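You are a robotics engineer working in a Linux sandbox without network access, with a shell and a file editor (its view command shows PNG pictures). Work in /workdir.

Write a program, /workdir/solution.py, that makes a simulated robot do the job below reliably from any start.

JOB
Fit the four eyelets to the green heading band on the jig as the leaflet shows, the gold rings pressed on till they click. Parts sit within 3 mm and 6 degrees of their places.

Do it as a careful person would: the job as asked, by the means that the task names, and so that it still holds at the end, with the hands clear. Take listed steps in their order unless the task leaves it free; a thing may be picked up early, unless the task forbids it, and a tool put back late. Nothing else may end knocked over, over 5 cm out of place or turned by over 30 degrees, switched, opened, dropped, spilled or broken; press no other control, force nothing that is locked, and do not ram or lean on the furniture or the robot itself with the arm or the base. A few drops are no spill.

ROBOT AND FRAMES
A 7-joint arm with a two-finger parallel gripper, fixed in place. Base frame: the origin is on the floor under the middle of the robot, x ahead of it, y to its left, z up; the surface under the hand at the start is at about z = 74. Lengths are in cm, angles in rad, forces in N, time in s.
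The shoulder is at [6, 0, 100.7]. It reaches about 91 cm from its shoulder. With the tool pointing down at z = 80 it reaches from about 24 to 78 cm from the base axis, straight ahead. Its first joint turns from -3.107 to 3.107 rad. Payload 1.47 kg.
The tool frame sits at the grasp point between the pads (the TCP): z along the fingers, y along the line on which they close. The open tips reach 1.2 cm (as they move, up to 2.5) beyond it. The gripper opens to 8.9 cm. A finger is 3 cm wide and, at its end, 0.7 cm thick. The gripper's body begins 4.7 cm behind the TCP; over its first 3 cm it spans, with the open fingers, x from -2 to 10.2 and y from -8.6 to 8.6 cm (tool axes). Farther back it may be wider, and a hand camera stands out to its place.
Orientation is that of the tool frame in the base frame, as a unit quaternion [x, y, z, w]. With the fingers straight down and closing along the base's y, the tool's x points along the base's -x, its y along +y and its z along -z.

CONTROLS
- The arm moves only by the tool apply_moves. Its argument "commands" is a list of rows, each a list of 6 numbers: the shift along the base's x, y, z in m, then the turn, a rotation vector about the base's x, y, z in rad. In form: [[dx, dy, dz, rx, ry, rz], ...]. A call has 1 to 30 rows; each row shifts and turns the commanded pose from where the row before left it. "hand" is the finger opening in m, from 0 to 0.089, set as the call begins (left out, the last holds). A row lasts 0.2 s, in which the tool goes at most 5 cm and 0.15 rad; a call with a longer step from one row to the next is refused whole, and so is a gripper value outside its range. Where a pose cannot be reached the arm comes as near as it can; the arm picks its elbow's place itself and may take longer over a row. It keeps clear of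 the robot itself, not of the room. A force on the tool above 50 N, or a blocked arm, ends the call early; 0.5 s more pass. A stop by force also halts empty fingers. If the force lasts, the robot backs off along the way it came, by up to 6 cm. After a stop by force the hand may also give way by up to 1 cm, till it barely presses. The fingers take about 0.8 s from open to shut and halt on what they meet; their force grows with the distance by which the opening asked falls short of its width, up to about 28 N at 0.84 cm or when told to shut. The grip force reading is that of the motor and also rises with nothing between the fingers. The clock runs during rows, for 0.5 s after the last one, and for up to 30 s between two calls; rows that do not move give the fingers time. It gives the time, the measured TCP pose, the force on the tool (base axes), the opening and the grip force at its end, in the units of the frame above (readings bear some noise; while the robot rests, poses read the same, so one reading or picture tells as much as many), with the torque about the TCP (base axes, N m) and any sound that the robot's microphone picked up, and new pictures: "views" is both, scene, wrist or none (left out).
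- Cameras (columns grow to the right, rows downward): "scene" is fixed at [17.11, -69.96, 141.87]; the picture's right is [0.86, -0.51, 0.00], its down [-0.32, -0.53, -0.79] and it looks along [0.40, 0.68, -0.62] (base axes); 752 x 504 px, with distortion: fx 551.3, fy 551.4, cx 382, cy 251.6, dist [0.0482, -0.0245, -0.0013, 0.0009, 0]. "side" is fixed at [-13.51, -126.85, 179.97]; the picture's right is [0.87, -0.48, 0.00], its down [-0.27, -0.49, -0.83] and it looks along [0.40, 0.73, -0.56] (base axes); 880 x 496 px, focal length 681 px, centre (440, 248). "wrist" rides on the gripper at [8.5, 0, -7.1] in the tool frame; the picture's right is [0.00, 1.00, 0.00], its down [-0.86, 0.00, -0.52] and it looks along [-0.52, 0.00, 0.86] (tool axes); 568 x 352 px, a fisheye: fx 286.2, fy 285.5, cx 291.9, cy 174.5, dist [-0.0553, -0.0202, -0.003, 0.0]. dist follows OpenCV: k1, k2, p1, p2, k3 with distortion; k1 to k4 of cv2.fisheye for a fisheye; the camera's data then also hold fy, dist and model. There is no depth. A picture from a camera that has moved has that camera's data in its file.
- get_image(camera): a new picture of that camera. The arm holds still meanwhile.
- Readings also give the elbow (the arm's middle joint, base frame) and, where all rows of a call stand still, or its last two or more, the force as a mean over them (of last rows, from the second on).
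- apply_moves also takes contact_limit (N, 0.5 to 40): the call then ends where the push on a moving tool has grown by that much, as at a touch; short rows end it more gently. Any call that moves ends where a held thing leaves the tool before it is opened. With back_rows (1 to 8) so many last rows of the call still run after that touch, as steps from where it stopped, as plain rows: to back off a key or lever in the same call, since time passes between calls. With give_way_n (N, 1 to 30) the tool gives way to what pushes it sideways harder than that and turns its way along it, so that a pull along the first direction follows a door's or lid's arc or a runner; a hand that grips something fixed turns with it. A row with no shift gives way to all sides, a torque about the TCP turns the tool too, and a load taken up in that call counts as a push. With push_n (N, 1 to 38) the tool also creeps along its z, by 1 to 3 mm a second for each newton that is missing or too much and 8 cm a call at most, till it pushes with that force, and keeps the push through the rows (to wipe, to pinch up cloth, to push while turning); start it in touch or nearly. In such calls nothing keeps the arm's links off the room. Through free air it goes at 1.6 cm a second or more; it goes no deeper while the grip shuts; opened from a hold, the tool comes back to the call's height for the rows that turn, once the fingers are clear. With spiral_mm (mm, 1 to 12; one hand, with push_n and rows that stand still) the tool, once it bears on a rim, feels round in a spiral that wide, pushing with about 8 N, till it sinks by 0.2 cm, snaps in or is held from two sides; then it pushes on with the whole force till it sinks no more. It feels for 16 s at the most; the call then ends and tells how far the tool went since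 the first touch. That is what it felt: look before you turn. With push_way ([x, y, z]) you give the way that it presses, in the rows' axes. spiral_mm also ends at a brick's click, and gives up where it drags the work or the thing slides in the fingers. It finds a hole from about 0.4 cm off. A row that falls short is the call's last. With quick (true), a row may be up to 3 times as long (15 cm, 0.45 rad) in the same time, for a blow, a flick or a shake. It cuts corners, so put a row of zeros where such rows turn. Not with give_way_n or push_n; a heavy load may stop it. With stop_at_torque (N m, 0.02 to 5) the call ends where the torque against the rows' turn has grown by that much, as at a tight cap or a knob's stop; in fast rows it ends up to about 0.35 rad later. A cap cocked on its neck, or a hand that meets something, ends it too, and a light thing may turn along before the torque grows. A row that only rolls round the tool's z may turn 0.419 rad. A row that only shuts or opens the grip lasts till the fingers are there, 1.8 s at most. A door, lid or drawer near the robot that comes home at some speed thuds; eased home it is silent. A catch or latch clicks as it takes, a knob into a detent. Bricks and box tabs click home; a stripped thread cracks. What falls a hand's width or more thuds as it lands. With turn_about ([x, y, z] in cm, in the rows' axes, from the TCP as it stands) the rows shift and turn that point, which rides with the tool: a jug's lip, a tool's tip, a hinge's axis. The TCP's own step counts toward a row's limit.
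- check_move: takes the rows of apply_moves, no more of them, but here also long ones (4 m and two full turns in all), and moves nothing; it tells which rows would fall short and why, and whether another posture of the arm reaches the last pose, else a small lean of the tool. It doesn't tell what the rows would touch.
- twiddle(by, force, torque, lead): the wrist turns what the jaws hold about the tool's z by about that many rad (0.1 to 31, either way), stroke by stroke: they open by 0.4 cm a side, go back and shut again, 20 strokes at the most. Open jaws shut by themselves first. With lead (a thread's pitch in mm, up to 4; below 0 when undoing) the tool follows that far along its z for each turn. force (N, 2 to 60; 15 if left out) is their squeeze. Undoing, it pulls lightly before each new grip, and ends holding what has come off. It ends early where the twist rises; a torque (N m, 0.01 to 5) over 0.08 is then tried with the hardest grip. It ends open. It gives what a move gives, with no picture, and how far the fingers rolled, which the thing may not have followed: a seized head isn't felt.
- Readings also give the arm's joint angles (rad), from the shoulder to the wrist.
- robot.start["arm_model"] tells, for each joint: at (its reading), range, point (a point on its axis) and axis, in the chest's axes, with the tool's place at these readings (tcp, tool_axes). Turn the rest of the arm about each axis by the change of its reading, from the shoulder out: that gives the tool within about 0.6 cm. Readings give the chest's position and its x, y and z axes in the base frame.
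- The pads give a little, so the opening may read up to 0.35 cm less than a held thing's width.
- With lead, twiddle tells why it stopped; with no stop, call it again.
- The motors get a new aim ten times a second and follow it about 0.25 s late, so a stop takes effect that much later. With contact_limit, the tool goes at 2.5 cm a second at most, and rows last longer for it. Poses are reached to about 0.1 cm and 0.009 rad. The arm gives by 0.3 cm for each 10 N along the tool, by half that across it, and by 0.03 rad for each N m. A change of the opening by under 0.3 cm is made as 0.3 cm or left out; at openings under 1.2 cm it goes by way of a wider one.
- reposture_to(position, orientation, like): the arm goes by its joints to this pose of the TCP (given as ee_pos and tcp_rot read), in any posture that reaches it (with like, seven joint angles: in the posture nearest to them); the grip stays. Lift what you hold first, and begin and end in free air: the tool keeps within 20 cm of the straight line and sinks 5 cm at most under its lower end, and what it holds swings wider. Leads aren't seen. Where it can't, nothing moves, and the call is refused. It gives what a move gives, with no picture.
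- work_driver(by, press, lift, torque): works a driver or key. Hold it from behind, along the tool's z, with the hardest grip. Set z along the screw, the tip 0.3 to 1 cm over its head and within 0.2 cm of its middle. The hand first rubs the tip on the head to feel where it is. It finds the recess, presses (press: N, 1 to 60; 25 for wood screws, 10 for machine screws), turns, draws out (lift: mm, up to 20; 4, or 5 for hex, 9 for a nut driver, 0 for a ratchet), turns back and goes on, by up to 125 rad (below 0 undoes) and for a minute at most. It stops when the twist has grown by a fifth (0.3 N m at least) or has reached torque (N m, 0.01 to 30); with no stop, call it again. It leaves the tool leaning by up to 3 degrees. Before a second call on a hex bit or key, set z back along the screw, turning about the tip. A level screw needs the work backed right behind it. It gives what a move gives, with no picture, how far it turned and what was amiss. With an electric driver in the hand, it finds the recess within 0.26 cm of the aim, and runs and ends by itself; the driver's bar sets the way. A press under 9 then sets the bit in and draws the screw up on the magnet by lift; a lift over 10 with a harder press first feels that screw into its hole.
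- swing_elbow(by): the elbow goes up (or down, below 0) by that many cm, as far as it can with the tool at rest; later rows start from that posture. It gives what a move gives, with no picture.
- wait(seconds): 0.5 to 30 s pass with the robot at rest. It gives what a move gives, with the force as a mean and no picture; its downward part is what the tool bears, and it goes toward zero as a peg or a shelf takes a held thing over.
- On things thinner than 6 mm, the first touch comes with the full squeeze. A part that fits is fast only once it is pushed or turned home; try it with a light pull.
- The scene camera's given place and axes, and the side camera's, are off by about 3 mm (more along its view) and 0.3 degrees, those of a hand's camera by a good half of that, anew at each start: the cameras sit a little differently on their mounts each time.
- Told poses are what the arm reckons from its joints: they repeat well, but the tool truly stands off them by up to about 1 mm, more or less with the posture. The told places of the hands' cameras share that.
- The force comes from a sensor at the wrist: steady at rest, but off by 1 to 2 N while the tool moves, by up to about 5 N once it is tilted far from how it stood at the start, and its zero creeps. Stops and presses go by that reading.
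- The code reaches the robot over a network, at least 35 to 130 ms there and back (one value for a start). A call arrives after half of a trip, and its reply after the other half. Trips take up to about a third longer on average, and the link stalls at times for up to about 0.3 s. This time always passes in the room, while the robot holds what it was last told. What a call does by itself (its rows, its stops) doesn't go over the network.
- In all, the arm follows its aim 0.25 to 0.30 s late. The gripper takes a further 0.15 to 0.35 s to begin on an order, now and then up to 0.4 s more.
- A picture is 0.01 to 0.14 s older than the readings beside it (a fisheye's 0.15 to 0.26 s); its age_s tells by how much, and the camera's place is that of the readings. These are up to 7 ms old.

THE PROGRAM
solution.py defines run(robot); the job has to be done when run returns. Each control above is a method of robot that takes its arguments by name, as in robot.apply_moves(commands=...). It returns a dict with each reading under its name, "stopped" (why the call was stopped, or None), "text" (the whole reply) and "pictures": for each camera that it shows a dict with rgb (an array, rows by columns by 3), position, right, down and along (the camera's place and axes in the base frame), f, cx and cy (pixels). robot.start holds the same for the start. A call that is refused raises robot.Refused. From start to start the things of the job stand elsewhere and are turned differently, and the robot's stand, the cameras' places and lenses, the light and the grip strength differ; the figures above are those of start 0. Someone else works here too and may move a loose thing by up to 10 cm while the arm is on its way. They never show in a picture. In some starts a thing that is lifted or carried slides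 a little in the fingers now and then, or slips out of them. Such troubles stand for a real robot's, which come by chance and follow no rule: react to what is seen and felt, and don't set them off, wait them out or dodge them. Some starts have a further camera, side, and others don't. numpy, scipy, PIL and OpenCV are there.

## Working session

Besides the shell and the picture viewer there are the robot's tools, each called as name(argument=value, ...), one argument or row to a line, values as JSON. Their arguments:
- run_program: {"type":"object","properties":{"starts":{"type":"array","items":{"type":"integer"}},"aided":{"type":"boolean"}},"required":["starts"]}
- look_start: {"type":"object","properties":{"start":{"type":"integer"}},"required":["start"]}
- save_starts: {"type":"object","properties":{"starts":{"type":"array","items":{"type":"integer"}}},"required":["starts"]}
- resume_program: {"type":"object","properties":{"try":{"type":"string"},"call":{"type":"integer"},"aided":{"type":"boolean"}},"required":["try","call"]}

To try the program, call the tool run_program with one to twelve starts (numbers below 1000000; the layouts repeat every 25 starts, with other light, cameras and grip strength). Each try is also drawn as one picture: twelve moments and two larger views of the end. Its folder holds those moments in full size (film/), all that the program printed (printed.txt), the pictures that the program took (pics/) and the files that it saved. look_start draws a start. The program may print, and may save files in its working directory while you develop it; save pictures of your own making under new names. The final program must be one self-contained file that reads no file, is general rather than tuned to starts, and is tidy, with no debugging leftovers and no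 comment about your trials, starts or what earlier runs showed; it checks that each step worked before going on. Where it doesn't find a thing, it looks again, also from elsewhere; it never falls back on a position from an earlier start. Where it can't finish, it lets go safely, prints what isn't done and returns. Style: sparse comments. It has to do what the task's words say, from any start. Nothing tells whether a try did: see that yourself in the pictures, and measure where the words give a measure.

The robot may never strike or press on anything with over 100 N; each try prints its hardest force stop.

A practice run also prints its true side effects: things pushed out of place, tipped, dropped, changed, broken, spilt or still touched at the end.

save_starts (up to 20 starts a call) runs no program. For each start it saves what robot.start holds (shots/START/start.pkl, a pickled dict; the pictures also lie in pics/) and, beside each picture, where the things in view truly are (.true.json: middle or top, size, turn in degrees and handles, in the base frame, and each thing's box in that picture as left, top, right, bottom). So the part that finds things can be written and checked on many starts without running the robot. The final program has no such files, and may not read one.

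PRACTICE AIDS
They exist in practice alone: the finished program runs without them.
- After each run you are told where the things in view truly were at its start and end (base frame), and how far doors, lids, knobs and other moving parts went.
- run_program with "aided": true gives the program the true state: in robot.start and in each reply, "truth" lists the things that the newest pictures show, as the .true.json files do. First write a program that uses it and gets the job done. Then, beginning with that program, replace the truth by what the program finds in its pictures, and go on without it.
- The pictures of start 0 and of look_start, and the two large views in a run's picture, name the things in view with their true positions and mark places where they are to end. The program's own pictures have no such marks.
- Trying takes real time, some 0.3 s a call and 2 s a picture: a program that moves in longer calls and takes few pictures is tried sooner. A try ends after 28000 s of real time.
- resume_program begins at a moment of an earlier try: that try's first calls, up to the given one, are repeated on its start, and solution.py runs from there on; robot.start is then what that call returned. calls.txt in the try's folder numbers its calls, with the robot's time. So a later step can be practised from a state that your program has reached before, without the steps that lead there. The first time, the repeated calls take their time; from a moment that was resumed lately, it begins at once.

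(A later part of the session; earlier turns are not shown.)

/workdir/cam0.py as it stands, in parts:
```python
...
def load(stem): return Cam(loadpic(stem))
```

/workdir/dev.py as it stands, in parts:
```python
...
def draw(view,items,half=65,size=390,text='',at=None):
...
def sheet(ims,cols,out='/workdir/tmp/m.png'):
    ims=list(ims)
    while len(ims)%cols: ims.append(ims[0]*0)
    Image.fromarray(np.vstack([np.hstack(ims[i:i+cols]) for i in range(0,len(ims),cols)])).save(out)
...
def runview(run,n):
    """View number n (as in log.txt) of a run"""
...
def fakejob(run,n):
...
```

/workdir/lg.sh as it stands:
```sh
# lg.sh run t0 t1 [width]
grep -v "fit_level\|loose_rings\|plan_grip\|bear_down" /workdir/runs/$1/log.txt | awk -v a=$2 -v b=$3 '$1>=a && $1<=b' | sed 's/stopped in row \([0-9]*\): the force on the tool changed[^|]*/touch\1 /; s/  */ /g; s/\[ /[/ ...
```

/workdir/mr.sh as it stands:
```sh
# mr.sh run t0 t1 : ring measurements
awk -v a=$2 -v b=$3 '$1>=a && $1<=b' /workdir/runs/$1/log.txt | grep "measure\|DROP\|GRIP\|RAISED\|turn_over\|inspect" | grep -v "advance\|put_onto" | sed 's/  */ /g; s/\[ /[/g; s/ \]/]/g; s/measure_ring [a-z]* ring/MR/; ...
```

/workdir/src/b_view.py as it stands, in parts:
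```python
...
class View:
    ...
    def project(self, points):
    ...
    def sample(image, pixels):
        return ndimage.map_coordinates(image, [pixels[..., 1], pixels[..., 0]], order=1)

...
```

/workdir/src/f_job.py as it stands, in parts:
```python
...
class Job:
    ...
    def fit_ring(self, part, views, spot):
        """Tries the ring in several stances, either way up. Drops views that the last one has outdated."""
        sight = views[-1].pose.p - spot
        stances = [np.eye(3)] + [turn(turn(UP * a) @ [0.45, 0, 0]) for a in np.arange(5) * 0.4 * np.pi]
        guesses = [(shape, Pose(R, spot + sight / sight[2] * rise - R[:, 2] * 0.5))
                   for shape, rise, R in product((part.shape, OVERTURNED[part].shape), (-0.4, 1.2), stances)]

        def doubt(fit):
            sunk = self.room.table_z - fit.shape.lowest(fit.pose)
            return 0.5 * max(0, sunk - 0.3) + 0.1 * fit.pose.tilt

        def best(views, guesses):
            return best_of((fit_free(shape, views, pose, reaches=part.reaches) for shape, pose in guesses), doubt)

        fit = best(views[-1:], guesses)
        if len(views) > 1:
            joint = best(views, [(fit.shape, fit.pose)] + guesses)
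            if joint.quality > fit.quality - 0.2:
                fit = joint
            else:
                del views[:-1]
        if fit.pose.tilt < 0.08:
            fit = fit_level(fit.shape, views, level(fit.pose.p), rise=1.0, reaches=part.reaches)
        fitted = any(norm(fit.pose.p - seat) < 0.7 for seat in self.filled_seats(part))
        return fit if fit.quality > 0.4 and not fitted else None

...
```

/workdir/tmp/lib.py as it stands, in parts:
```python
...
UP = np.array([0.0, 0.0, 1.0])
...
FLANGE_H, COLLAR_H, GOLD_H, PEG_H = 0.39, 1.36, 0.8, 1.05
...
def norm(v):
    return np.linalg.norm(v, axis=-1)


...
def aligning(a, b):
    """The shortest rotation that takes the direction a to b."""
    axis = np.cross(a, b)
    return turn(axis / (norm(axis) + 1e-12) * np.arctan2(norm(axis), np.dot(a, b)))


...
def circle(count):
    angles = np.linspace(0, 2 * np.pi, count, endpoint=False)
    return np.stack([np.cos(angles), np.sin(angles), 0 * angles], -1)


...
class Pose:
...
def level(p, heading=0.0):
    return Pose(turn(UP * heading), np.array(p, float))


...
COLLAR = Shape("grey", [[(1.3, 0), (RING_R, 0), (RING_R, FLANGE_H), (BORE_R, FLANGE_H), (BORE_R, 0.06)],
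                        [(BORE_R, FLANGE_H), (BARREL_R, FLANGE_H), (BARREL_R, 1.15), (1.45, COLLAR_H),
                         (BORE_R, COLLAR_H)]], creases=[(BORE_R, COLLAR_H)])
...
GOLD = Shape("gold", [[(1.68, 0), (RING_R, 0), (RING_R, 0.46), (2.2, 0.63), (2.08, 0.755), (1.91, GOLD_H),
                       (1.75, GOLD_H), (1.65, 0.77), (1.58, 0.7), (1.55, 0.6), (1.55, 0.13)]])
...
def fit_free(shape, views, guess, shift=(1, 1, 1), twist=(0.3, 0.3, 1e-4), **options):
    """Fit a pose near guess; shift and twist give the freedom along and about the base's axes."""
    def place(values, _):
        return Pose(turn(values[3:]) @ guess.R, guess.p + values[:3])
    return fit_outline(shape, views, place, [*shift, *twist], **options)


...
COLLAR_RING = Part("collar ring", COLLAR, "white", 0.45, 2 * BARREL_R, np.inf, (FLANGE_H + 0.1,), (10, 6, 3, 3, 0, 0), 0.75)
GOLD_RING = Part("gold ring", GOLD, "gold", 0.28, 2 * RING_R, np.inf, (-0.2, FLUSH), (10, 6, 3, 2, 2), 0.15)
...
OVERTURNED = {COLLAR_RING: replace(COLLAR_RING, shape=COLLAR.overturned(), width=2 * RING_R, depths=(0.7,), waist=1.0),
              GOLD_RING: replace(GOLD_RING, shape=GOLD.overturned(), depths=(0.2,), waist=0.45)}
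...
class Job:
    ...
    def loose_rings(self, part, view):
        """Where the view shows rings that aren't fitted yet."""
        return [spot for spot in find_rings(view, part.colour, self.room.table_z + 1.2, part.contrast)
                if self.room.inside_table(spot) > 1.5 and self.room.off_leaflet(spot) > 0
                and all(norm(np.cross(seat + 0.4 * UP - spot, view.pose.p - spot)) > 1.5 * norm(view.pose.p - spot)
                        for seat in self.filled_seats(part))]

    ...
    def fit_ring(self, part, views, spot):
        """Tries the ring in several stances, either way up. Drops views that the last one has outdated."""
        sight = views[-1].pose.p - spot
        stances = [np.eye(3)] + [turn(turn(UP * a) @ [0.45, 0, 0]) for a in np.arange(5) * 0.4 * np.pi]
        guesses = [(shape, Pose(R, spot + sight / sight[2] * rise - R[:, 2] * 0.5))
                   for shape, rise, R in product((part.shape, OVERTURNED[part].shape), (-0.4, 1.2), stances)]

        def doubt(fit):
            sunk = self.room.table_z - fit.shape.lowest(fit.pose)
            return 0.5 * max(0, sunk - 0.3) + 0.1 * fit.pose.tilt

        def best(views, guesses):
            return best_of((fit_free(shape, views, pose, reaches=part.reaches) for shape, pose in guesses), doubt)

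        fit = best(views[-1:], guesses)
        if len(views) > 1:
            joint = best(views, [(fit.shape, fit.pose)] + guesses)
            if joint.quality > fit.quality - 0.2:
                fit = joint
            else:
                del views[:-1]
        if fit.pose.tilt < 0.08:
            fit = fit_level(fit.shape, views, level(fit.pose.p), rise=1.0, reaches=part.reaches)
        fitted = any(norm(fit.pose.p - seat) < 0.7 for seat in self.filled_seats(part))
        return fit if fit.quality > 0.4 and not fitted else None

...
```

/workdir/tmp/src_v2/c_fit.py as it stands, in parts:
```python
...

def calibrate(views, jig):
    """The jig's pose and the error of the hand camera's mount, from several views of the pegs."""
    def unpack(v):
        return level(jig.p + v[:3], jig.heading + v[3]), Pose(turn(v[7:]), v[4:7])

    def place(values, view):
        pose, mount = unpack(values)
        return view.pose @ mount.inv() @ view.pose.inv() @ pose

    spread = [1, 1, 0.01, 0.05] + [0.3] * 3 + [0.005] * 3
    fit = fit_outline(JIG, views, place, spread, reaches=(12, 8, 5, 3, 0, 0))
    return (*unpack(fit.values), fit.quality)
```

```bash
cd /workdir && sh mr.sh 024_start56 175 260; grep "STOP/HEARD" runs/024_start53/log.txt runs/024_start59/log.txt | cut -c1-260; cat dev.py
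```

```text
 198.9 inspect -> {'peg': [5.0, 15.0], 'collar': [-15.0, -5.0]} 
 201.0 MR [V54] [49. -0.8 75.21] -> None 
 203.5 MR [V56] [48.6 0.4 75.21] -> None 
 214.1 MR [V63] [95. 12.8 75.21] -> None 
 231.2 MR [V70] [81.8 -47.6 75.21] -> None 
 248.2 MR [V74] [68.2 -5.6 75.21] -> F(P[68.99 -5.27 77.15] ax[0.36 -0.04 0.93] OVERTURNED q0.42 a0.34) 
 250.4 MR [V74, V75] [69.17 -5.29 77.62] -> None 
runs/024_start53/log.txt: 673.5    STOP/HEARD None | [55.15, -25.09, 79.55] F[-1.1, 0.3, 32.4] w1.85 g8.8 snap
runs/024_start53/log.txt: 726.7    STOP/HEARD None | [55.1, -15.13, 79.29] F[0.5, -2.0, 23.5] w3.77 g5.7 snap
runs/024_start53/log.txt: 728.0    STOP/HEARD stopped in row 5: the held thing left the tool; the commanded pose is now the measured one | [54.79, -15.03, 80.04] F[-0.1, -0.2, 0.0] w2.45 g0.0 
runs/024_start53/log.txt: 785.1    STOP/HEARD stopped in row 2: the force on the tool passed its limit at 54 N (the readings are from after the stop); the commanded pose is now the measured one | [55.11, 5.0, 79.54] F[-0.1, -0.3, 0.4] w3.19 g0.7 snap
runs/024_start53/log.txt: 838.5    STOP/HEARD None | [55.13, -5.08, 79.42] F[0.4, 0.3, 19.2] w2.88 g2.4 snap
runs/024_start53/log.txt: 839.7    STOP/HEARD stopped in row 4: the held thing left the tool; the commanded pose is now the measured one | [55.0, -5.05, 80.51] F[0.3, 0.0, 0.6] w2.52 g0.1 
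runs/024_start59/log.txt: 382.9    STOP/HEARD None | [55.19, 14.94, 79.55] F[-1.3, -0.4, 31.2] w2.59 g2.5 snap
runs/024_start59/log.txt: 434.6    STOP/HEARD None | [55.16, 4.97, 79.54] F[-0.2, 0.2, 24.8] w2.59 g2.7 snap
runs/024_start59/log.txt: 542.1    STOP/HEARD None | [55.14, -5.15, 79.42] F[-1.4, -0.9, 18.4] w3.2 g5.2 snap
runs/024_start59/log.txt: 543.3    STOP/HEARD stopped in row 4: the held thing left the tool; the commanded pose is now the measured one | [54.94, -5.13, 80.59] F[-0.2, 0.0, 0.3] w2.48 g0.1 
runs/024_start59/log.txt: 570.1    STOP/HEARD stopped in row 5: the held thing left the tool; the commanded pose is now the measured one | [58.37, -22.86, 81.31] F[-0.3, -0.1, 0.2] w0.72 g2.2 
runs/024_start59/log.txt: 632.3    STOP/HEARD stopped in row 6: the held thing left the tool; the commanded pose is now the measured one | [54.62, -15.0, 79.86] F[-0.6, 0.3, 0.1] w2.53 g0.1 
runs/024_start59/log.txt: 651.5    STOP/HEARD stopped in row 2: the force on the tool passed its limit at 50 N (the readings are from after the stop); the commanded pose is now the measured one | [55.01, -15.03, 79.54] F[-0.2, 0.4, 0.8] w2.53 g0.0 
runs/024_start59/log.txt: 676.2    STOP/HEARD stopped in row 11: the held thing left the tool; the commanded pose is now the measured one | [44.24, -6.7, 81.07] F[-0.7, 0.0, 0.3] w2.11 g1.4 
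runs/024_start59/log.txt: 799.3    STOP/HEARD None | [55.15, -15.11, 79.58] F[-1.0, 0.6, 18.8] w2.48 g1.5 snap
import glob, json, numpy as np, cv2, time, pickle, os, sys
from PIL import Image
np.set_printoptions(precision=3,suppress=True,linewidth=200)
open('/workdir/tmp/lib.py','w').write(''.join(open(f).read() for f in sorted(glob.glob('/workdir/src/*.py'))))
sys.path.insert(0,'/workdir/tmp')
import lib
from lib import *
from cam0 import loadpic
a_=np.arctan2(0.5177,0.8556)
CAM=Pose(np.array([[0,1,0],[-np.cos(a_),0,-np.sin(a_)],[-np.sin(a_),0,np.cos(a_)]]).T,np.array([8.54,0,-6.98]))
def wview(stem,w,gains=None,mount=None):
    pic=loadpic(stem); v=View(pic,gains)
    T=v.pose@CAM.inv()
    v=View(pic,gains,mount,dict(ee_pos=T.p,tcp_rot=Rotation.from_matrix(T.R).as_quat(),grip_width=w)); v.tool=T
    return v
def draw(view,items,half=65,size=390,text='',at=None):
    c=view.project(items[0][1].p+0.6*items[0][1].axis if at is None else at); s=size/(2*half)
    M=np.array([[s,0,size/2-s*c[0]],[0,s,size/2-s*c[1]]])
    im=(np.clip(view.rgb/1.5,0,1)**0.8*255); im[...,2]+=40*(view.clear<1)
    im=cv2.warpAffine(np.clip(im,0,255).astype(np.uint8),M,(size,size),flags=cv2.INTER_CUBIC)
    for sh,pose in items:
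        pts,ac,ed,w=match_edges(sh,view,pose,0)
        for p in view.project(pose(pts)): cv2.circle(im,tuple(((p-c)*s+size/2).round().astype(int).tolist()),1,(0,255,255),-1)
    cv2.putText(im,text,(3,14),0,0.45,(255,255,0))
    return im
def sheet(ims,cols,out='/workdir/tmp/m.png'):
    ims=list(ims)
    while len(ims)%cols: ims.append(ims[0]*0)
    Image.fromarray(np.vstack([np.hstack(ims[i:i+cols]) for i in range(0,len(ims),cols)])).save(out)
def dataset(s):
    D=pickle.load(open(f'/workdir/runs/007_start{s}/data.pkl','rb'))
    G=white_balance(D[0][2]['pictures']['wrist']['rgb'])
    V=[View(r['pictures']['wrist'],G,None,r) for t,i,r in D if t=='cal']
    jig,mount,q=calibrate(V,level(D[1][1],np.pi/2))
    out=[]
    for t,i,r in D[1:]:
        v=View(r['pictures']['wrist'],G,mount,r); v.tool=tool_pose(r); v.reply=r; out.append((t,i,v))
    return jig,mount,q,out
def runview(run,n):
    """View number n (as in log.txt) of a run"""
    d=glob.glob(f'/workdir/runs/{run}')[0]
    M=pickle.load(open(d+'/meta.pkl','rb')); m=M[n-1]
    fs=sorted((f[:-4] for f in glob.glob(d+'/pics/*.png') if not os.path.basename(f).startswith('000')),key=lambda f:int(os.path.basename(f).split('_')[0]))
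    pic=loadpic(fs[n-1]); assert fs[n-1].endswith(m['camera']),(fs[n-1],m)
    v=View(pic,m['gains'],m['mount'] and Pose(*m['mount']),m['reply']) if m['camera']=='wrist' else View(pic)
    v.tool=tool_pose(m['reply']); v.reply=m['reply']; v.file=fs[n-1]+'.png'; v.raw=pic['rgb']
    return v
def show(run,ns,cols=3,scale=0.8):
    ims=[]
    for n in ns:
        v=runview(run,n); im=cv2.resize(v.raw,(int(568*scale),int(352*scale)),interpolation=cv2.INTER_AREA)
        cv2.putText(im,f'{n} t={v.reply["time_s"]}',(3,14),0,0.45,(255,255,0)); ims.append(im)
    sheet(ims,cols)
import re
def fakejob(run,n):
    d=glob.glob(f'/workdir/runs/{run}')[0]; s=int(d.split('start')[1])
    class R: start=pickle.load(open(f'/workdir/shots/{s%25}/start.pkl','rb'))
    job=Job(R); v=runview(run,n)
    job.arm.reply=dict(R.start,**v.reply); job.arm.aim=job.arm.tool
    l=[l for l in open(d+'/log.txt') if ' survey ' in l and 'jig' in l][-1]
    g=re.findall(r'P\[([^]]*)\] ax\[[^]]*\] h(\S+)',l)
    job.room.jig,job.room.leaflet=[level(np.array(a.split(),float),float(h)) for a,h in g]
    job.room.table_z=job.room.jig.p[2]-1.5
    return job
def inspections(pat):
    """(run, time, view number, station, job) of all inspection views"""
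    for d in sorted(glob.glob('/workdir/runs/'+pat)):
        run=os.path.basename(d); M=pickle.load(open(d+'/meta.pkl','rb')); job=None
        for l in open(d+'/log.txt'):
            if ' inspect ' in l and '->' in l:
                t=float(l.split()[0]); ns=[m['n'] for m in M if m['camera']=='wrist' and m['reply']['time_s']<t-0.2][-1]
                for n in (ns,ns+1):
                    job=job or fakejob(run,n); v=runview(run,n)
                    for s in sorted(STATIONS,key=lambda s:norm(job.seat(s)-v.tool.p))[:2]: yield run,t,n,v,s,job
```

```bash
cd /workdir && cat > tmp/t.py <<'E'
from dev import *
run='024_start56'
M=pickle.load(open(f'runs/{run}/meta.pkl','rb'))
print([ (t['name'],t['centre'],t.get('tilt')) for t in M[53]['truth'] if 'collar' in t['name']])
ims=[]
for n in (54,56):
    v=runview(run,n); job=fakejob(run,n); job.collars={-15.,-5.}
    print(job.loose_rings(COLLAR_RING,v))
    ims.append(draw(v,[],at=np.array([49.5,-1,75.]),half=90))
    ims.append(cv2.resize(v.raw,(629,390))[:,120:510])
sheet(ims,4)
E
python3 tmp/t.py 2>&1 || PYTHONPATH=. python3 tmp/t.py; sh mr.sh 024_start59 560 700
```

```text
[('collar ring', [48.4, -0.7, 74.7], 0), ('collar ring', [50.4, -1.1, 76.2], 2), ('collar ring', [55.2, -15.0, 76.2], 0), ('collar ring', [55.2, -5.0, 76.2], 0)]
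[array([49.8 , -0.8 , 75.21])]
[array([49.8 , -1.2 , 75.21])]
 570.1 STOP/HEARD stopped in row 5: the held thing left the tool; the commanded pose is now the measured one | [58.37, -22.86, 81.31] F[-0.3
 576.1 inspect -> {'band': [-15.0], 'gold': [-5.0, 5.0, 15.0]} 
 579.9 MR [V136] [59. -31.6 75.18] -> F(P[59.18 -32.98 74.17] ax[-0.07 0.04 1.] GOLD q0.78 a0.68) 
 582.7 MR [V136, V137] [59.14 -32.96 74.67] -> F(P[59.02 -32.94 73.88] ax[-0. 0. 1.] GOLD q0.71 a0.54) 
 582.7 GRIP gold ring GOLD [59.02 -32.94 74.28] t0 true ([59.2, -32.9, 74.4], 180) 
 610.1 inspect -> {'gold': [-15.0, -5.0, 5.0, 15.0]} 
 632.3 STOP/HEARD stopped in row 6: the held thing left the tool; the commanded pose is now the measured one | [54.62, -15.0, 79.86] F[-0.6,
 651.5 STOP/HEARD stopped in row 2: the force on the tool passed its limit at 50 N (the readings are from after the stop); the commanded pos
 658.3 MR [V143] [55.11 -15.05 75.48] -> F(P[54.91 -14.93 76.22] ax[0.25 -0.05 0.97] GOLD q0.79 a0.54) 
 660.8 MR [V143, V144] [55.04 -14.95 76.71] -> F(P[55.09 -14.98 76.01] ax[0. -0. 1.] OVERTURNED q0.63 a0.42) 
 660.8 GRIP gold ring OVERTURNED [55.09 -14.98 76.41] t0 true ([55.2, -15.0, 76.6], 180) 
 676.2 STOP/HEARD stopped in row 11: the held thing left the tool; the commanded pose is now the measured one | [44.24, -6.7, 81.07] F[-0.7,
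 676.2 turn_over RAISED Mishap('stopped in row 11: the held thing left the tool; the commanded pose is now the measured one')
 683.3 inspect -> {'band': [-15.0], 'gold': [-5.0, 5.0, 15.0]} 
 686.1 MR [V150] [45.8 -7.6 75.18] -> F(P[45.75 -8.46 73.96] ax[-0. 0. 1.] OVERTURNED q0.95 a0.68) 
 688.4 MR [V150, V151] [45.75 -8.46 74.46] -> F(P[45.67 -8.47 73.77] ax[-0. 0. 1.] OVERTURNED q0.76 a0.48) 
 694.3 MR [V153] [45.67 -8.47 73.77] -> F(P[45.78 -8.49 74.04] ax[-0. 0. 1.] OVERTURNED q0.91 a0.58) 
 696.4 MR [V153, V154] [45.78 -8.49 74.54] -> F(P[45.76 -8.48 73.96] ax[-0. 0. 1.] OVERTURNED q0.80 a0.42) 
 696.4 GRIP gold ring OVERTURNED [45.76 -8.48 74.36] t0 true ([45.8, -8.4, 74.4], 180) 
```

View /workdir/tmp/m.png

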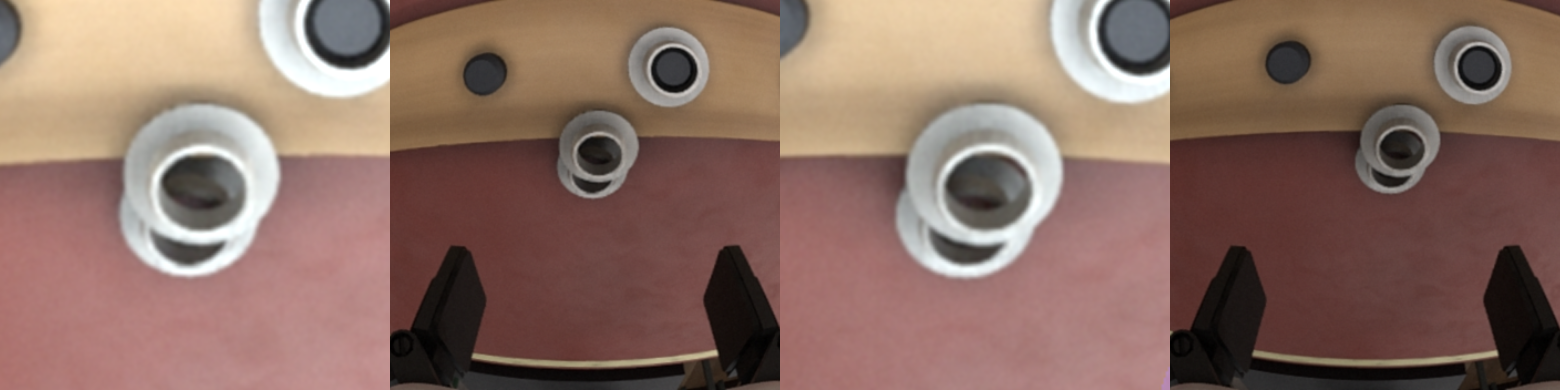

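```bash
cd /workdir && cat > tmp/t.py <<'E'
from dev import *
import lib
run='024_start56'
bo=lib.best_of
def b2(fits,doubt=lambda f:0):
    fits=list(fits)
    for f in sorted(fits,key=lambda f:-(f.accuracy+.5*f.quality-doubt(f)))[:4]: print('  ',f.pose([0,0,.68]),f.pose.axis,f.shape is COLLAR,round(f.quality,2),round(f.accuracy,2))
    return bo(fits,doubt)
lib.best_of=b2
for n in (54,56):
    v=runview(run,n); job=fakejob(run,n); job.collars={-15.,-5.}
    s=job.loose_rings(COLLAR_RING,v)[0]
    print(job.fit_ring(COLLAR_RING,[v],s))
    f=fit_free(COLLAR,[v],level([50.4,-1.1,75.5]),reaches=(3,0,0)); print('truth',f.pose([0,0,.68]),f.pose.axis,f.quality,f.accuracy)
    f=fit_free(COLLAR,[v],level([50.4,-1.1,75.5]),reaches=(0,0)); print('truth',f.pose([0,0,.68]),f.pose.axis,f.quality,f.accuracy)
E
PYTHONPATH=. python3 tmp/t.py; grep -h "measure_ring" runs/02*/log.txt runs/019*/log.txt | grep -o "measure_ring [a-z]*\|q0\.[0-9]* a0\.[0-9]*" | paste - - | awk '{split($3,q,"q"); split($4,a,"a"); if (q[2]!="" && q[2]<0.55) print $2,q[2],a[2]}' | sort | head -60 | paste - - - - -
```

```text
Traceback (most recent call last):
  File "/workdir/tmp/t.py", line 1, in <module>
    from dev import *
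  File "/workdir/dev.py", line 1, in <module>
    import glob, json, numpy as np, cv2, time, pickle, os, sys
ModuleNotFoundError: No module named 'cv2'
```

```bash
cd /workdir && echo $PYTHONPATH; python3 tmp/t.py
```

```text
   [50.344 -1.194 75.977] [-0.042  0.001  0.999] True 0.41 0.84
   [50.329 -1.194 75.946] [-0.039  0.     0.999] True 0.4 0.84
   [50.34  -1.193 75.968] [-0.041 -0.002  0.999] True 0.4 0.84
   [50.33  -1.193 75.945] [-0.038 -0.003  0.999] True 0.39 0.84
None
truth [50.338 -1.193 75.963] [-0.04  -0.002  0.999] 0.3970077972546744 0.8372023482401197
truth [50.34  -1.192 75.966] [-0.04  -0.003  0.999] 0.3955792589238816 0.8378432937140666
   [50.321 -1.226 75.945] [-0.044  0.004  0.999] True 0.46 0.84
   [50.327 -1.225 75.946] [-0.036  0.007  0.999] True 0.45 0.84
   [50.326 -1.225 75.944] [-0.036  0.006  0.999] True 0.45 0.84
   [50.315 -1.228 75.921] [-0.035  0.007  0.999] True 0.44 0.84
None
truth [50.323 -1.226 75.939] [-0.036  0.007  0.999] 0.45085442216810134 0.8415480057290246
truth [50.325 -1.224 75.943] [-0.037  0.005  0.999] 0.44796275795707957 0.8391180212652554
```

```bash
cd /workdir && sed -i 's/return fit if fit.quality > 0.4 and not fitted else None/return fit if (fit.quality > 0.4 or fit.accuracy > 0.6) and not fitted else None/' src/f_job.py && cat > tmp/t.py <<'E'
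from dev import *
import lib
run='024_start59'
ims=[]
for n in (136,137,150,151):
    v=runview(run,n); job=fakejob(run,n)
    p=[59.2,-32.9,74.0] if n<140 else [45.8,-8.4,74]
    for sh in (GOLD,OVERTURNED[GOLD_RING].shape):
        f=fit_free(sh,[v],level(p),reaches=GOLD_RING.reaches); print(n,sh is GOLD,f.pose.p,f.pose.axis,round(f.quality,2),round(f.accuracy,2))
    ims.append(draw(v,[],at=np.array(p)+[0,0,.4],half=55))
sheet(ims,4)
E
python3 tmp/t.py
```

```text
136 True [ 59.234 -32.972  74.312] [-0.09   0.013  0.996] 0.78 0.63
136 False [ 59.376 -33.012  74.568] [-0.077  0.036  0.996] 0.87 0.62
137 True [ 59.032 -32.95   73.901] [-0.031  0.006  1.   ] 0.69 0.53
137 False [ 59.236 -32.991  74.126] [-0.052 -0.015  0.999] 0.67 0.41
150 True [45.843 -8.462 74.293] [-0.054  0.016  0.998] 0.93 0.63
150 False [45.857 -8.46  74.174] [-0.044  0.026  0.999] 0.96 0.72
151 True [45.72  -8.48  73.883] [-0.081  0.006  0.997] 0.69 0.46
151 False [45.987 -8.515 74.273] [-0.106 -0.013  0.994] 0.64 0.42
```

View /workdir/tmp/m.png

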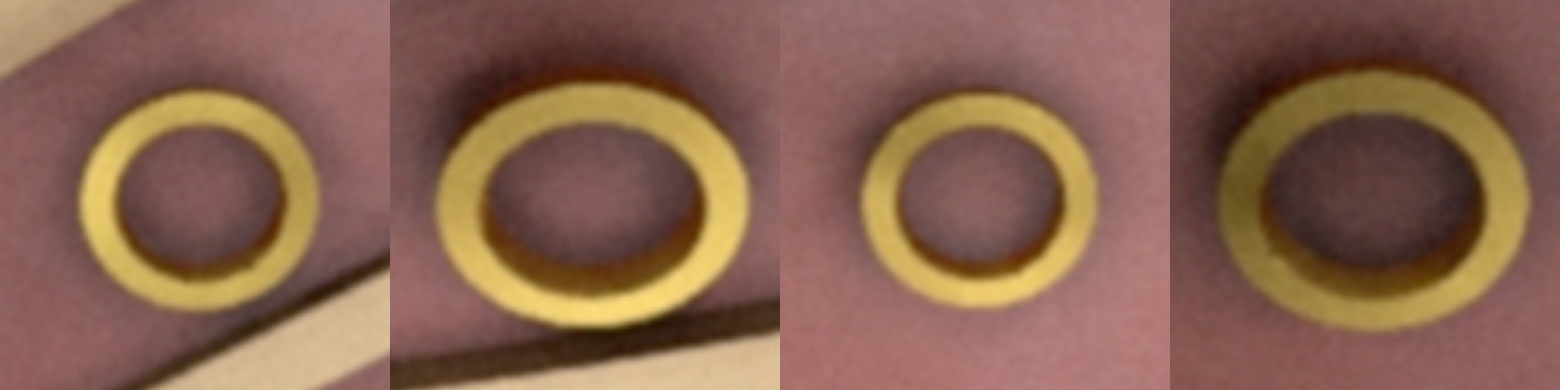

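```bash
cd /workdir && cat > tmp/golds.py <<'E'
from dev import *
import lib
out=[]
for d in sorted(glob.glob('runs/01[789]_*')+glob.glob('runs/02[24]_*')):
    run=os.path.basename(d); M=pickle.load(open(d+'/meta.pkl','rb'))
    for l in open(d+'/log.txt'):
        if 'measure_ring' in l and 'gold ring' in l and '-> F(' in l:
            ns=[int(x) for x in re.findall(r'V(\d+)wr',l.split('->')[0])]
            g=re.search(r'F\(P\[([^]]*)\] ax\[([^]]*)\] h\S+ (\w+)',l)
            p,ax,kind=np.array(g[1].split(),float),np.array(g[2].split(),float),g[3]
            T=[t for t in M[ns[-1]-1].get('truth',[]) if t['name']=='face ring']
            if not T: continue
            t=min(T,key=lambda t:norm(p-t['centre']))
            if norm(p+0.4*ax-t['centre'])>1.2: continue
            out.append(dict(run=run,ns=ns,p=p,ax=ax/norm(ax),kind=kind,centre=t['centre'],tilt=t.get('tilt',0)))
pickle.dump(out,open('tmp/golds.pkl','wb'))
print(len(out),sum(o['tilt']>90 for o in out))
for o in out:
    if (o['tilt']>90)!=(o['kind']!='GOLD'): print(o['run'],o['ns'],o['kind'],o['centre'],o['tilt'])
E
python3 tmp/golds.py
cat > tmp/t.py <<'E'
from dev import *
O=pickle.load(open('tmp/golds.pkl','rb')); rng=np.random.default_rng(0)
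up=[o for o in O if o['tilt']<90]; dn=[o for o in O if o['tilt']>90]
ims=[]
for L in (up,[o for o in up if o['centre'][2]<75.1 or o['tilt']>5],dn):
    for i in rng.choice(len(L),8,replace=False):
        o=L[i]; ims.append(draw(runview(o['run'],o['ns'][-1]),[],at=np.array(o['centre']),half=52,size=195,text=f"{o['run'][:3]}_{o['run'][9:]} {o['ns'][-1]} t{o['tilt']}"))
sheet(ims,8)
E
python3 tmp/t.py
```

```text
152 16
022_start39 [107, 108] OVERTURNED [48.4, 12.3, 74.4] 0
022_start52 [117] OVERTURNED [65.1, -38.8, 75.3] 0
024_start50 [125] OVERTURNED [64.2, -39.8, 75.3] 0
024_start51 [89] OVERTURNED [53.0, 4.6, 76.9] 19
024_start51 [115] OVERTURNED [64.3, -40.8, 75.3] 0
024_start53 [141] OVERTURNED [63.8, -47.9, 75.3] 0
024_start59 [105] OVERTURNED [64.2, -39.8, 75.3] 0
024_start59 [136] GOLD [59.2, -32.9, 74.4] 180
024_start59 [136, 137] GOLD [59.2, -32.9, 74.4] 180
024_start59 [143] GOLD [55.2, -15.0, 76.6] 180
```

View /workdir/tmp/m.png

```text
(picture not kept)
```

```bash
cd /workdir && cat > tmp/t.py <<'E'
from dev import *
O=pickle.load(open('tmp/golds.pkl','rb'))
def flat(view,pose,w):
    radii=np.arange(1.5,2.41,0.05)
    pts=circle(36)[:,None]*radii[:,None]+UP*GOLD_H
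    pr=view.sample(view.rgb[...,1]-0.0*view.rgb[...,2],view.project(pose(pts)))
    pr2=view.sample(np.maximum(view.rgb[...,1]-view.rgb[...,2],0),view.project(pose(pts)))
    pr3=view.sample(view.rgb[...,1]*view.maps['gold'],view.project(pose(pts)))
    return [np.median(ndimage.minimum_filter1d(p,w,mode='constant').max(axis=1)/(p.max(axis=1)+1e-6)) for p in (pr,pr2,pr3)]
R=[]
for o in O:
    v=runview(o['run'],o['ns'][-1]); pose=Pose(aligning(UP,o['ax']),o['p'])
    R.append([o['tilt']>90,len(o['ns'])>1,*flat(v,pose,7),*flat(v,pose,8),*flat(v,pose,9)])
R=np.array(R)
for near in (0,1):
    for dn in (0,1):
        S=R[(R[:,0]==dn)&(R[:,1]==near),2:]; print(near,dn,len(S)); print(np.percentile(S,[0,10,50,90,97,100],axis=0).round(2))
E
python3 tmp/t.py
```

```text
0 0 66
[[0.67 0.78 0.63 0.59 0.72 0.58 0.54 0.66 0.57]
 [0.69 0.79 0.65 0.61 0.73 0.64 0.55 0.67 0.63]
 [0.71 0.8  0.75 0.65 0.75 0.73 0.59 0.69 0.71]
 [0.76 0.82 0.82 0.69 0.77 0.81 0.64 0.72 0.78]
 [0.77 0.84 0.85 0.73 0.78 0.82 0.65 0.74 0.81]
 [0.85 0.89 0.87 0.8  0.87 0.86 0.77 0.81 0.81]]
0 1 8
[[0.96 0.91 0.85 0.93 0.88 0.8  0.9  0.82 0.72]
 [0.96 0.91 0.85 0.93 0.88 0.81 0.9  0.83 0.77]
 [0.97 0.92 0.87 0.94 0.88 0.85 0.91 0.85 0.82]
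 [0.97 0.93 0.91 0.95 0.9  0.89 0.94 0.86 0.85]
 [0.97 0.94 0.92 0.95 0.9  0.89 0.94 0.86 0.86]
 [0.97 0.94 0.92 0.95 0.9  0.9  0.94 0.86 0.86]]
1 0 70
[[0.6  0.69 0.53 0.54 0.61 0.5  0.47 0.56 0.48]
 [0.65 0.77 0.66 0.58 0.71 0.64 0.53 0.65 0.64]
 [0.71 0.79 0.78 0.65 0.74 0.75 0.59 0.69 0.74]
 [0.76 0.82 0.83 0.7  0.78 0.81 0.64 0.72 0.79]
 [0.79 0.84 0.87 0.73 0.8  0.84 0.68 0.74 0.8 ]
 [0.85 0.87 0.89 0.81 0.84 0.86 0.79 0.8  0.82]]
1 1 8
[[0.96 0.94 0.87 0.95 0.9  0.84 0.93 0.85 0.8 ]
 [0.97 0.94 0.88 0.95 0.91 0.85 0.93 0.87 0.81]
 [0.97 0.95 0.92 0.96 0.92 0.89 0.94 0.88 0.85]
 [0.98 0.95 0.93 0.97 0.93 0.9  0.95 0.9  0.86]
 [0.98 0.95 0.94 0.97 0.93 0.91 0.95 0.9  0.86]
 [0.98 0.95 0.94 0.97 0.93 0.91 0.95 0.9  0.87]]
```

```bash
cd /workdir && python3 - <<'E'
p='src/c_fit.py'; s=open(p).read()
s=s.replace('''def calibrate(views, jig):''','''def shows_flat_face(view, pose):
    """Whether a gold ring is evenly bright across its width, as its underside is and its domed top isn't."""
    points = circle(36)[:, None] * np.arange(1.5, 2.41, 0.05)[:, None] + UP * GOLD_H
    profiles = view.sample(view.rgb[..., 1], view.project(pose(points)))
    plateaus = ndimage.minimum_filter1d(profiles, 7, mode="constant")
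    return np.median(plateaus.max(axis=1) / (profiles.max(axis=1) + 1e-6)) > 0.9


def calibrate(views, jig):''')
open(p,'w').write(s)
p='src/f_job.py'; s=open(p).read()
s=s.replace('''        fit = best(views[-1:], guesses)
        if len(views) > 1:''','''        fit = best(views[-1:], guesses)
        if part is GOLD_RING:
            upright = not shows_flat_face(views[-1], fit.pose)
            guesses = [(shape, pose) for shape, pose in guesses if (shape is GOLD) == upright]
            fit = best(views[-1:], guesses)
        if len(views) > 1:''')
open(p,'w').write(s)
E
sh lg.sh 024_start51 535 612 210; echo; sh lg.sh 024_start53 585 660 210
```

```text
 536.9 STOP/HEARD stopped in row 6: it sank and bears again, or is held from two sides; the commanded pose is now the measured one | [55.01, -4.73, 78.77] F[0.3, 0.0, 1.6] w4.41 g25.0 
 536.9 press 7 {'spiral_mm': 5} -> None | [55.01, -4.73, 78.77] F[0.3, 0.0, 1.6] w4.41 g25.0 
 539.5 check_hold -> [V119wr, 0.02] P[-0.02 -0.06 2.14] ax[0.11 0. -0.99] h-0.00 w4.41 last F(P[52.86 -4.65 79.51] ax[0. -0. 1.] h-0.10 GOLD v[-0.01 -0.01 -0. -0. -0.] q0.93 a0.80)
 544.0 feel P[54.93 -4.87 78.06] ax[0.11 -0.01 -0.99] h-0.10 -> touch6 | [54.97, -4.88, 78.77] F[0.4, -0.1, 1.0] w4.41 g25.3 
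 545.8 press 7 {'give_way_n': 1.5} -> None | [54.97, -4.88, 78.74] F[0.0, 0.3, 7.1] w4.41 g24.7 
 562.5 press 7 {'spiral_mm': 5} -> None | [54.94, -5.13, 78.76] F[0.4, 0.8, 6.4] w4.35 g24.8 
 564.5 press 1 {'give_way_n': 1.5} -> None | [54.78, -5.1, 78.79] F[1.7, 2.1, 1.1] w4.35 g24.8 
 567.1 check_hold -> [V120wr, 0.07] P[0. -0.09 2.14] ax[0.1 0. -1.] h-0.00 w4.35 last F(P[52.85 -4.67 79.54] ax[-0.02 0. 1.] h-0.10 GOLD v[0.02 -0.03 -0. 0.01 -0.] q0.93 a0.80)
 571.9 feel P[54.89 -5. 78.06] ax[0.1 -0.01 -1.] h-0.10 -> touch8 | [54.89, -4.94, 78.76] F[0.5, 0.0, 1.1] w4.35 g24.9 
 573.7 press 7 {'give_way_n': 1.5} -> None | [54.96, -4.95, 78.73] F[0.2, 0.2, 5.6] w4.35 g25.0 
 590.7 press 7 {'spiral_mm': 5} -> None | [54.82, -5.12, 78.74] F[3.0, 3.6, 7.1] w4.35 g24.3 
 592.4 press 1 {'give_way_n': 1.5} -> None | [54.78, -5.07, 78.76] F[3.0, 0.9, 1.7] w4.35 g24.2 
 592.4 put_onto RAISED Mishap('a gold ring would not go on')
 592.4 advance RAISED Mishap('a gold ring would not go on')
 593.5 feel P[54.78 -5.07 75.61] ax[0.1 -0.01 -0.99] h-0.09 {'step': 0.25} -> touch3 | [54.8, -5.08, 78.74] F[1.0, 0.6, 1.7] w4.35 g24.7 
 594.9 set_opening 5.80 -> None | [54.74, -5.18, 78.77] F[0.5, 0.0, 0.6] w5.8 g0.1 
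 596.7 let_go -> None 
 600.6 inspect -> {'gold': [-15.0, 5.0, 15.0], 'band': [-5.0]} 
 606.2 feel P[55.14 -4.89 79.1] ax[0. 0. -1.] h-0.10 3 0.10 -> touch7 | [55.13, -4.9, 79.74] F[0.1, -0.1, 1.0] w2.52 g0.0 

 588.0 press 7 {'spiral_mm': 5} -> None | [55.45, -25.06, 79.08] F[-0.9, -1.5, 6.5] w4.32 g27.7 
 589.9 press 1 {'give_way_n': 1.5} -> None | [55.41, -25.04, 79.13] F[-0.2, -1.7, 0.2] w4.32 g27.6 
 592.6 check_hold -> [V124wr, 0.10] P[0.16 -0.01 2.35] ax[-0.05 -0. -1.] h-0.00 w4.32 last F(P[53.77 -24.42 79.5] ax[-0. 0. 1.] h-0.48 GOLD v[0.07 -0.03 0. 0.01 -0.] q0.65 a0.42)
 596.3 feel P[55.06 -25.01 78.27] ax[-0.05 0.03 -1.] h-0.47 -> touch3 | [55.07, -25.03, 79.55] F[0.1, 0.1, 0.7] w4.32 g27.0 
 598.1 press 7 {'give_way_n': 1.5} -> None | [55.31, -25.1, 79.07] F[-0.2, 0.1, 7.1] w4.32 g27.1 
 615.0 press 7 {'spiral_mm': 5} -> None | [55.39, -25.01, 79.07] F[-0.1, -1.8, 7.1] w4.32 g27.9 
 616.9 press 1 {'give_way_n': 1.5} -> None | [55.34, -25.03, 79.12] F[-0.3, -2.5, 0.9] w4.32 g27.7 
 619.6 check_hold -> [V125wr, 0.01] P[0.16 -0.01 2.35] ax[-0.06 -0. -1.] h-0.00 w4.32 last F(P[53.75 -24.35 79.49] ax[-0. -0. 1.] h-0.47 GOLD v[0. 0. -0. 0. -0.] q0.61 a0.38)
 625.6 feel P[55.07 -24.99 78.27] ax[-0.05 0.03 -1.] h-0.47 -> touch4 | [55.14, -24.97, 79.61] F[0.0, 0.0, 0.9] w4.32 g27.7 
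 627.4 press 7 {'give_way_n': 1.5} -> None | [55.3, -25.09, 79.11] F[1.4, -1.0, 4.4] w4.32 g27.0 
 644.3 press 7 {'spiral_mm': 5} -> None | [55.52, -25.24, 79.05] F[-5.5, 5.3, 8.8] w4.32 g27.6 
 646.1 press 1 {'give_way_n': 1.5} -> None | [55.32, -25.27, 79.2] F[0.5, 0.8, 0.1] w4.32 g27.6 
 646.1 put_onto RAISED Mishap('a gold ring would not go on')
 646.1 advance RAISED Mishap('a gold ring would not go on')
 647.2 feel P[55.32 -25.27 75.82] ax[-0.04 0.03 -1.] h-0.50 {'step': 0.25} -> touch2 | [55.37, -25.24, 79.13] F[-0.1, 0.7, 0.8] w4.32 g27.2 
 648.9 set_opening 5.80 -> None | [55.32, -25.33, 79.15] F[0.1, -0.1, 0.3] w5.83 g0.0 
 650.7 let_go -> None 
 654.9 inspect -> {'gold': [-15.0], 'band': [-5.0, 5.0, 15.0]} 
```

```bash
cd /workdir && grep -n "shows_flat_face" src/*.py; sh lg.sh 024_start51 478 536 190 | grep -v "set_opening\|advance"; sh mr.sh 024_start51 600 680; cat > tmp/t.py <<'E'
from dev import *
ims=[]
for run,ns,p in (('024_start51',(113,114,118,121,122),[55.2,-5,76.5]),('024_start53',(123,124,125),[55.2,-25,78])):
    M=pickle.load(open(f'runs/{run}/meta.pkl','rb'))
    for n in ns:
        v=runview(run,n); print(run,n,v.reply['time_s'],[(t['centre'],t.get('tilt')) for t in M[n-1]['truth'] if t['name']=='face ring' and norm(np.subtract(t['centre'],p))<7])
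        ims.append(draw(v,[],at=np.array(p),half=90,size=300,text=f'{n} {v.reply["time_s"]}'))
sheet(ims,4)
E
python3 tmp/t.py
```

```text
src/c_fit.py:167:def shows_flat_face(view, pose):
src/f_job.py:213:            upright = not shows_flat_face(views[-1], fit.pose)
 478.7 put_onto P[55.13 5.11 76.23] ax[0. 0. 1.] h0.10 0.61 0.34 RIM -> None h=0.24 J[0.192, 0.253, -0.072, 2.452, 0.145, 0.119, -0.117]
 483.9 inspect -> {'band': [-5.0, 5.0], 'gold': [-15.0, 15.0]} 
 489.9 feel P[55.13 5.11 79.1] ax[0. 0. -1.] h0.10 3 0.10 -> touch7 | [55.19, 5.11, 79.72] F[0.3, 0.0, 0.5] w2.52 g0.1 
 495.7 STOP/HEARD None | [55.19, 5.12, 79.58] F[-0.7, -0.2, 19.4] w2.55 g0.9 snap
 497.5 press_home 15.00 0 -> True 
 501.4 inspect -> {'band': [-5.0, 5.0], 'gold': [-15.0, 15.0]} 
 504.1 measure_ring gold ring [V115wr] [64.2 -39.6 75.18] -> F(P[64.25 -40.67 74.55] ax[-0.07 -0.04 1.] h-0.00 OVERTURNED v[0.13 0.1 0.27 0.04 -0.07 0.] q0.94 a0.80) 
 506.7 measure_ring gold ring [V115wr, V116wr] [64.21 -40.69 75.05] -> F(P[64.24 -40.7 74.81] ax[-0. -0. 1.] h0.00 GOLD v[-0. -0. 0. 0. -0. 0.] q0.87 a0.71) 
 506.7 approach_ring -> [gold ring, P[64.24 -40.7 74.81] ax[-0. -0. 1.] h-1.13, P[64.14 -40.48 77.1] ax[0.04 -0.09 -1.] h-1.13] 
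 506.7 GRIP gold ring GOLD [64.24 -40.7 75.21] t0 true ([64.3, -40.8, 75.3], 0) hold P[0.01 -0. 2.3] ax[0.1 -0. -1.] h0.00
 512.4 feel P[64.14 -40.48 77.1] ax[0.04 -0.09 -1.] h-1.13 3.00 0.20 -> None | [64.16, -40.5, 77.13] F[0.2, -0.2, 0.3] w5.77 g0.1 
 514.5 check_hold {'resting': True} -> [V117wr, 0.10] P[-0.04 0.01 2.28] ax[0.06 0. -1.] h-0.00 w4.47 last F(P[64.25 -40.66 74.81] ax[-0.02 0.03 1.] h-1.13 GOLD v[-0.03 0.01 0. 0.04 0.] q0.5
 521.1 check_hold -> [V118wr, 0.25] P[-0.01 -0.05 2.14] ax[0.11 0. -0.99] h-0.00 w4.41 last F(P[53.05 -4.57 79.79] ax[0.05 -0.01 1.] h-0.10 GOLD v[0.03 -0.06 -0.14 -0.05 -0.] q0.95 a0.71)
 527.7 feel P[54.9 -4.99 78.06] ax[0.11 -0.01 -0.99] h-0.10 -> touch8 | [54.96, -5.04, 78.76] F[0.2, -0.1, 1.2] w4.41 g25.6 
 529.5 press 7 {'give_way_n': 1.5} -> None | [54.96, -5.04, 78.74] F[-0.5, -0.8, 6.2] w4.41 g25.7 
 600.6 inspect -> {'gold': [-15.0, 5.0, 15.0], 'band': [-5.0]} 
 619.1 inspect -> {'gold': [-15.0, 5.0, 15.0], 'band': [-5.0]} 
 622.2 MR [V127] [54.6 -49.6 75.18] -> F(P[54.43 -50.56 74.86] ax[0. -0. 1.] GOLD q0.99 a0.88) 
 625.6 MR [V127, V128] [54.43 -50.56 75.36] -> F(P[54.43 -50.55 74.88] ax[0. -0. 1.] GOLD q0.97 a0.83) 
 625.6 GRIP gold ring GOLD [54.43 -50.55 75.28] t0 true ([54.5, -50.7, 75.3], 0) 
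 654.5 inspect -> {'gold': [-15.0, -5.0, 5.0, 15.0]} 
 672.2 inspect -> {'gold': [-15.0, -5.0, 5.0, 15.0]} 
024_start51 113 501.4 []
024_start51 114 501.4 []
024_start51 118 521.1 [([53.1, -4.7, 80.2], 3)]
024_start51 121 598.3 [([55.2, -5.0, 76.8], 0)]
024_start51 122 600.6 [([55.2, -5.0, 76.8], 0)]
024_start53 123 564.2 [([53.7, -24.3, 79.7], 6)]
024_start53 124 592.6 [([53.6, -24.3, 79.7], 4)]
024_start53 125 619.6 [([53.5, -24.2, 79.7], 4)]
```

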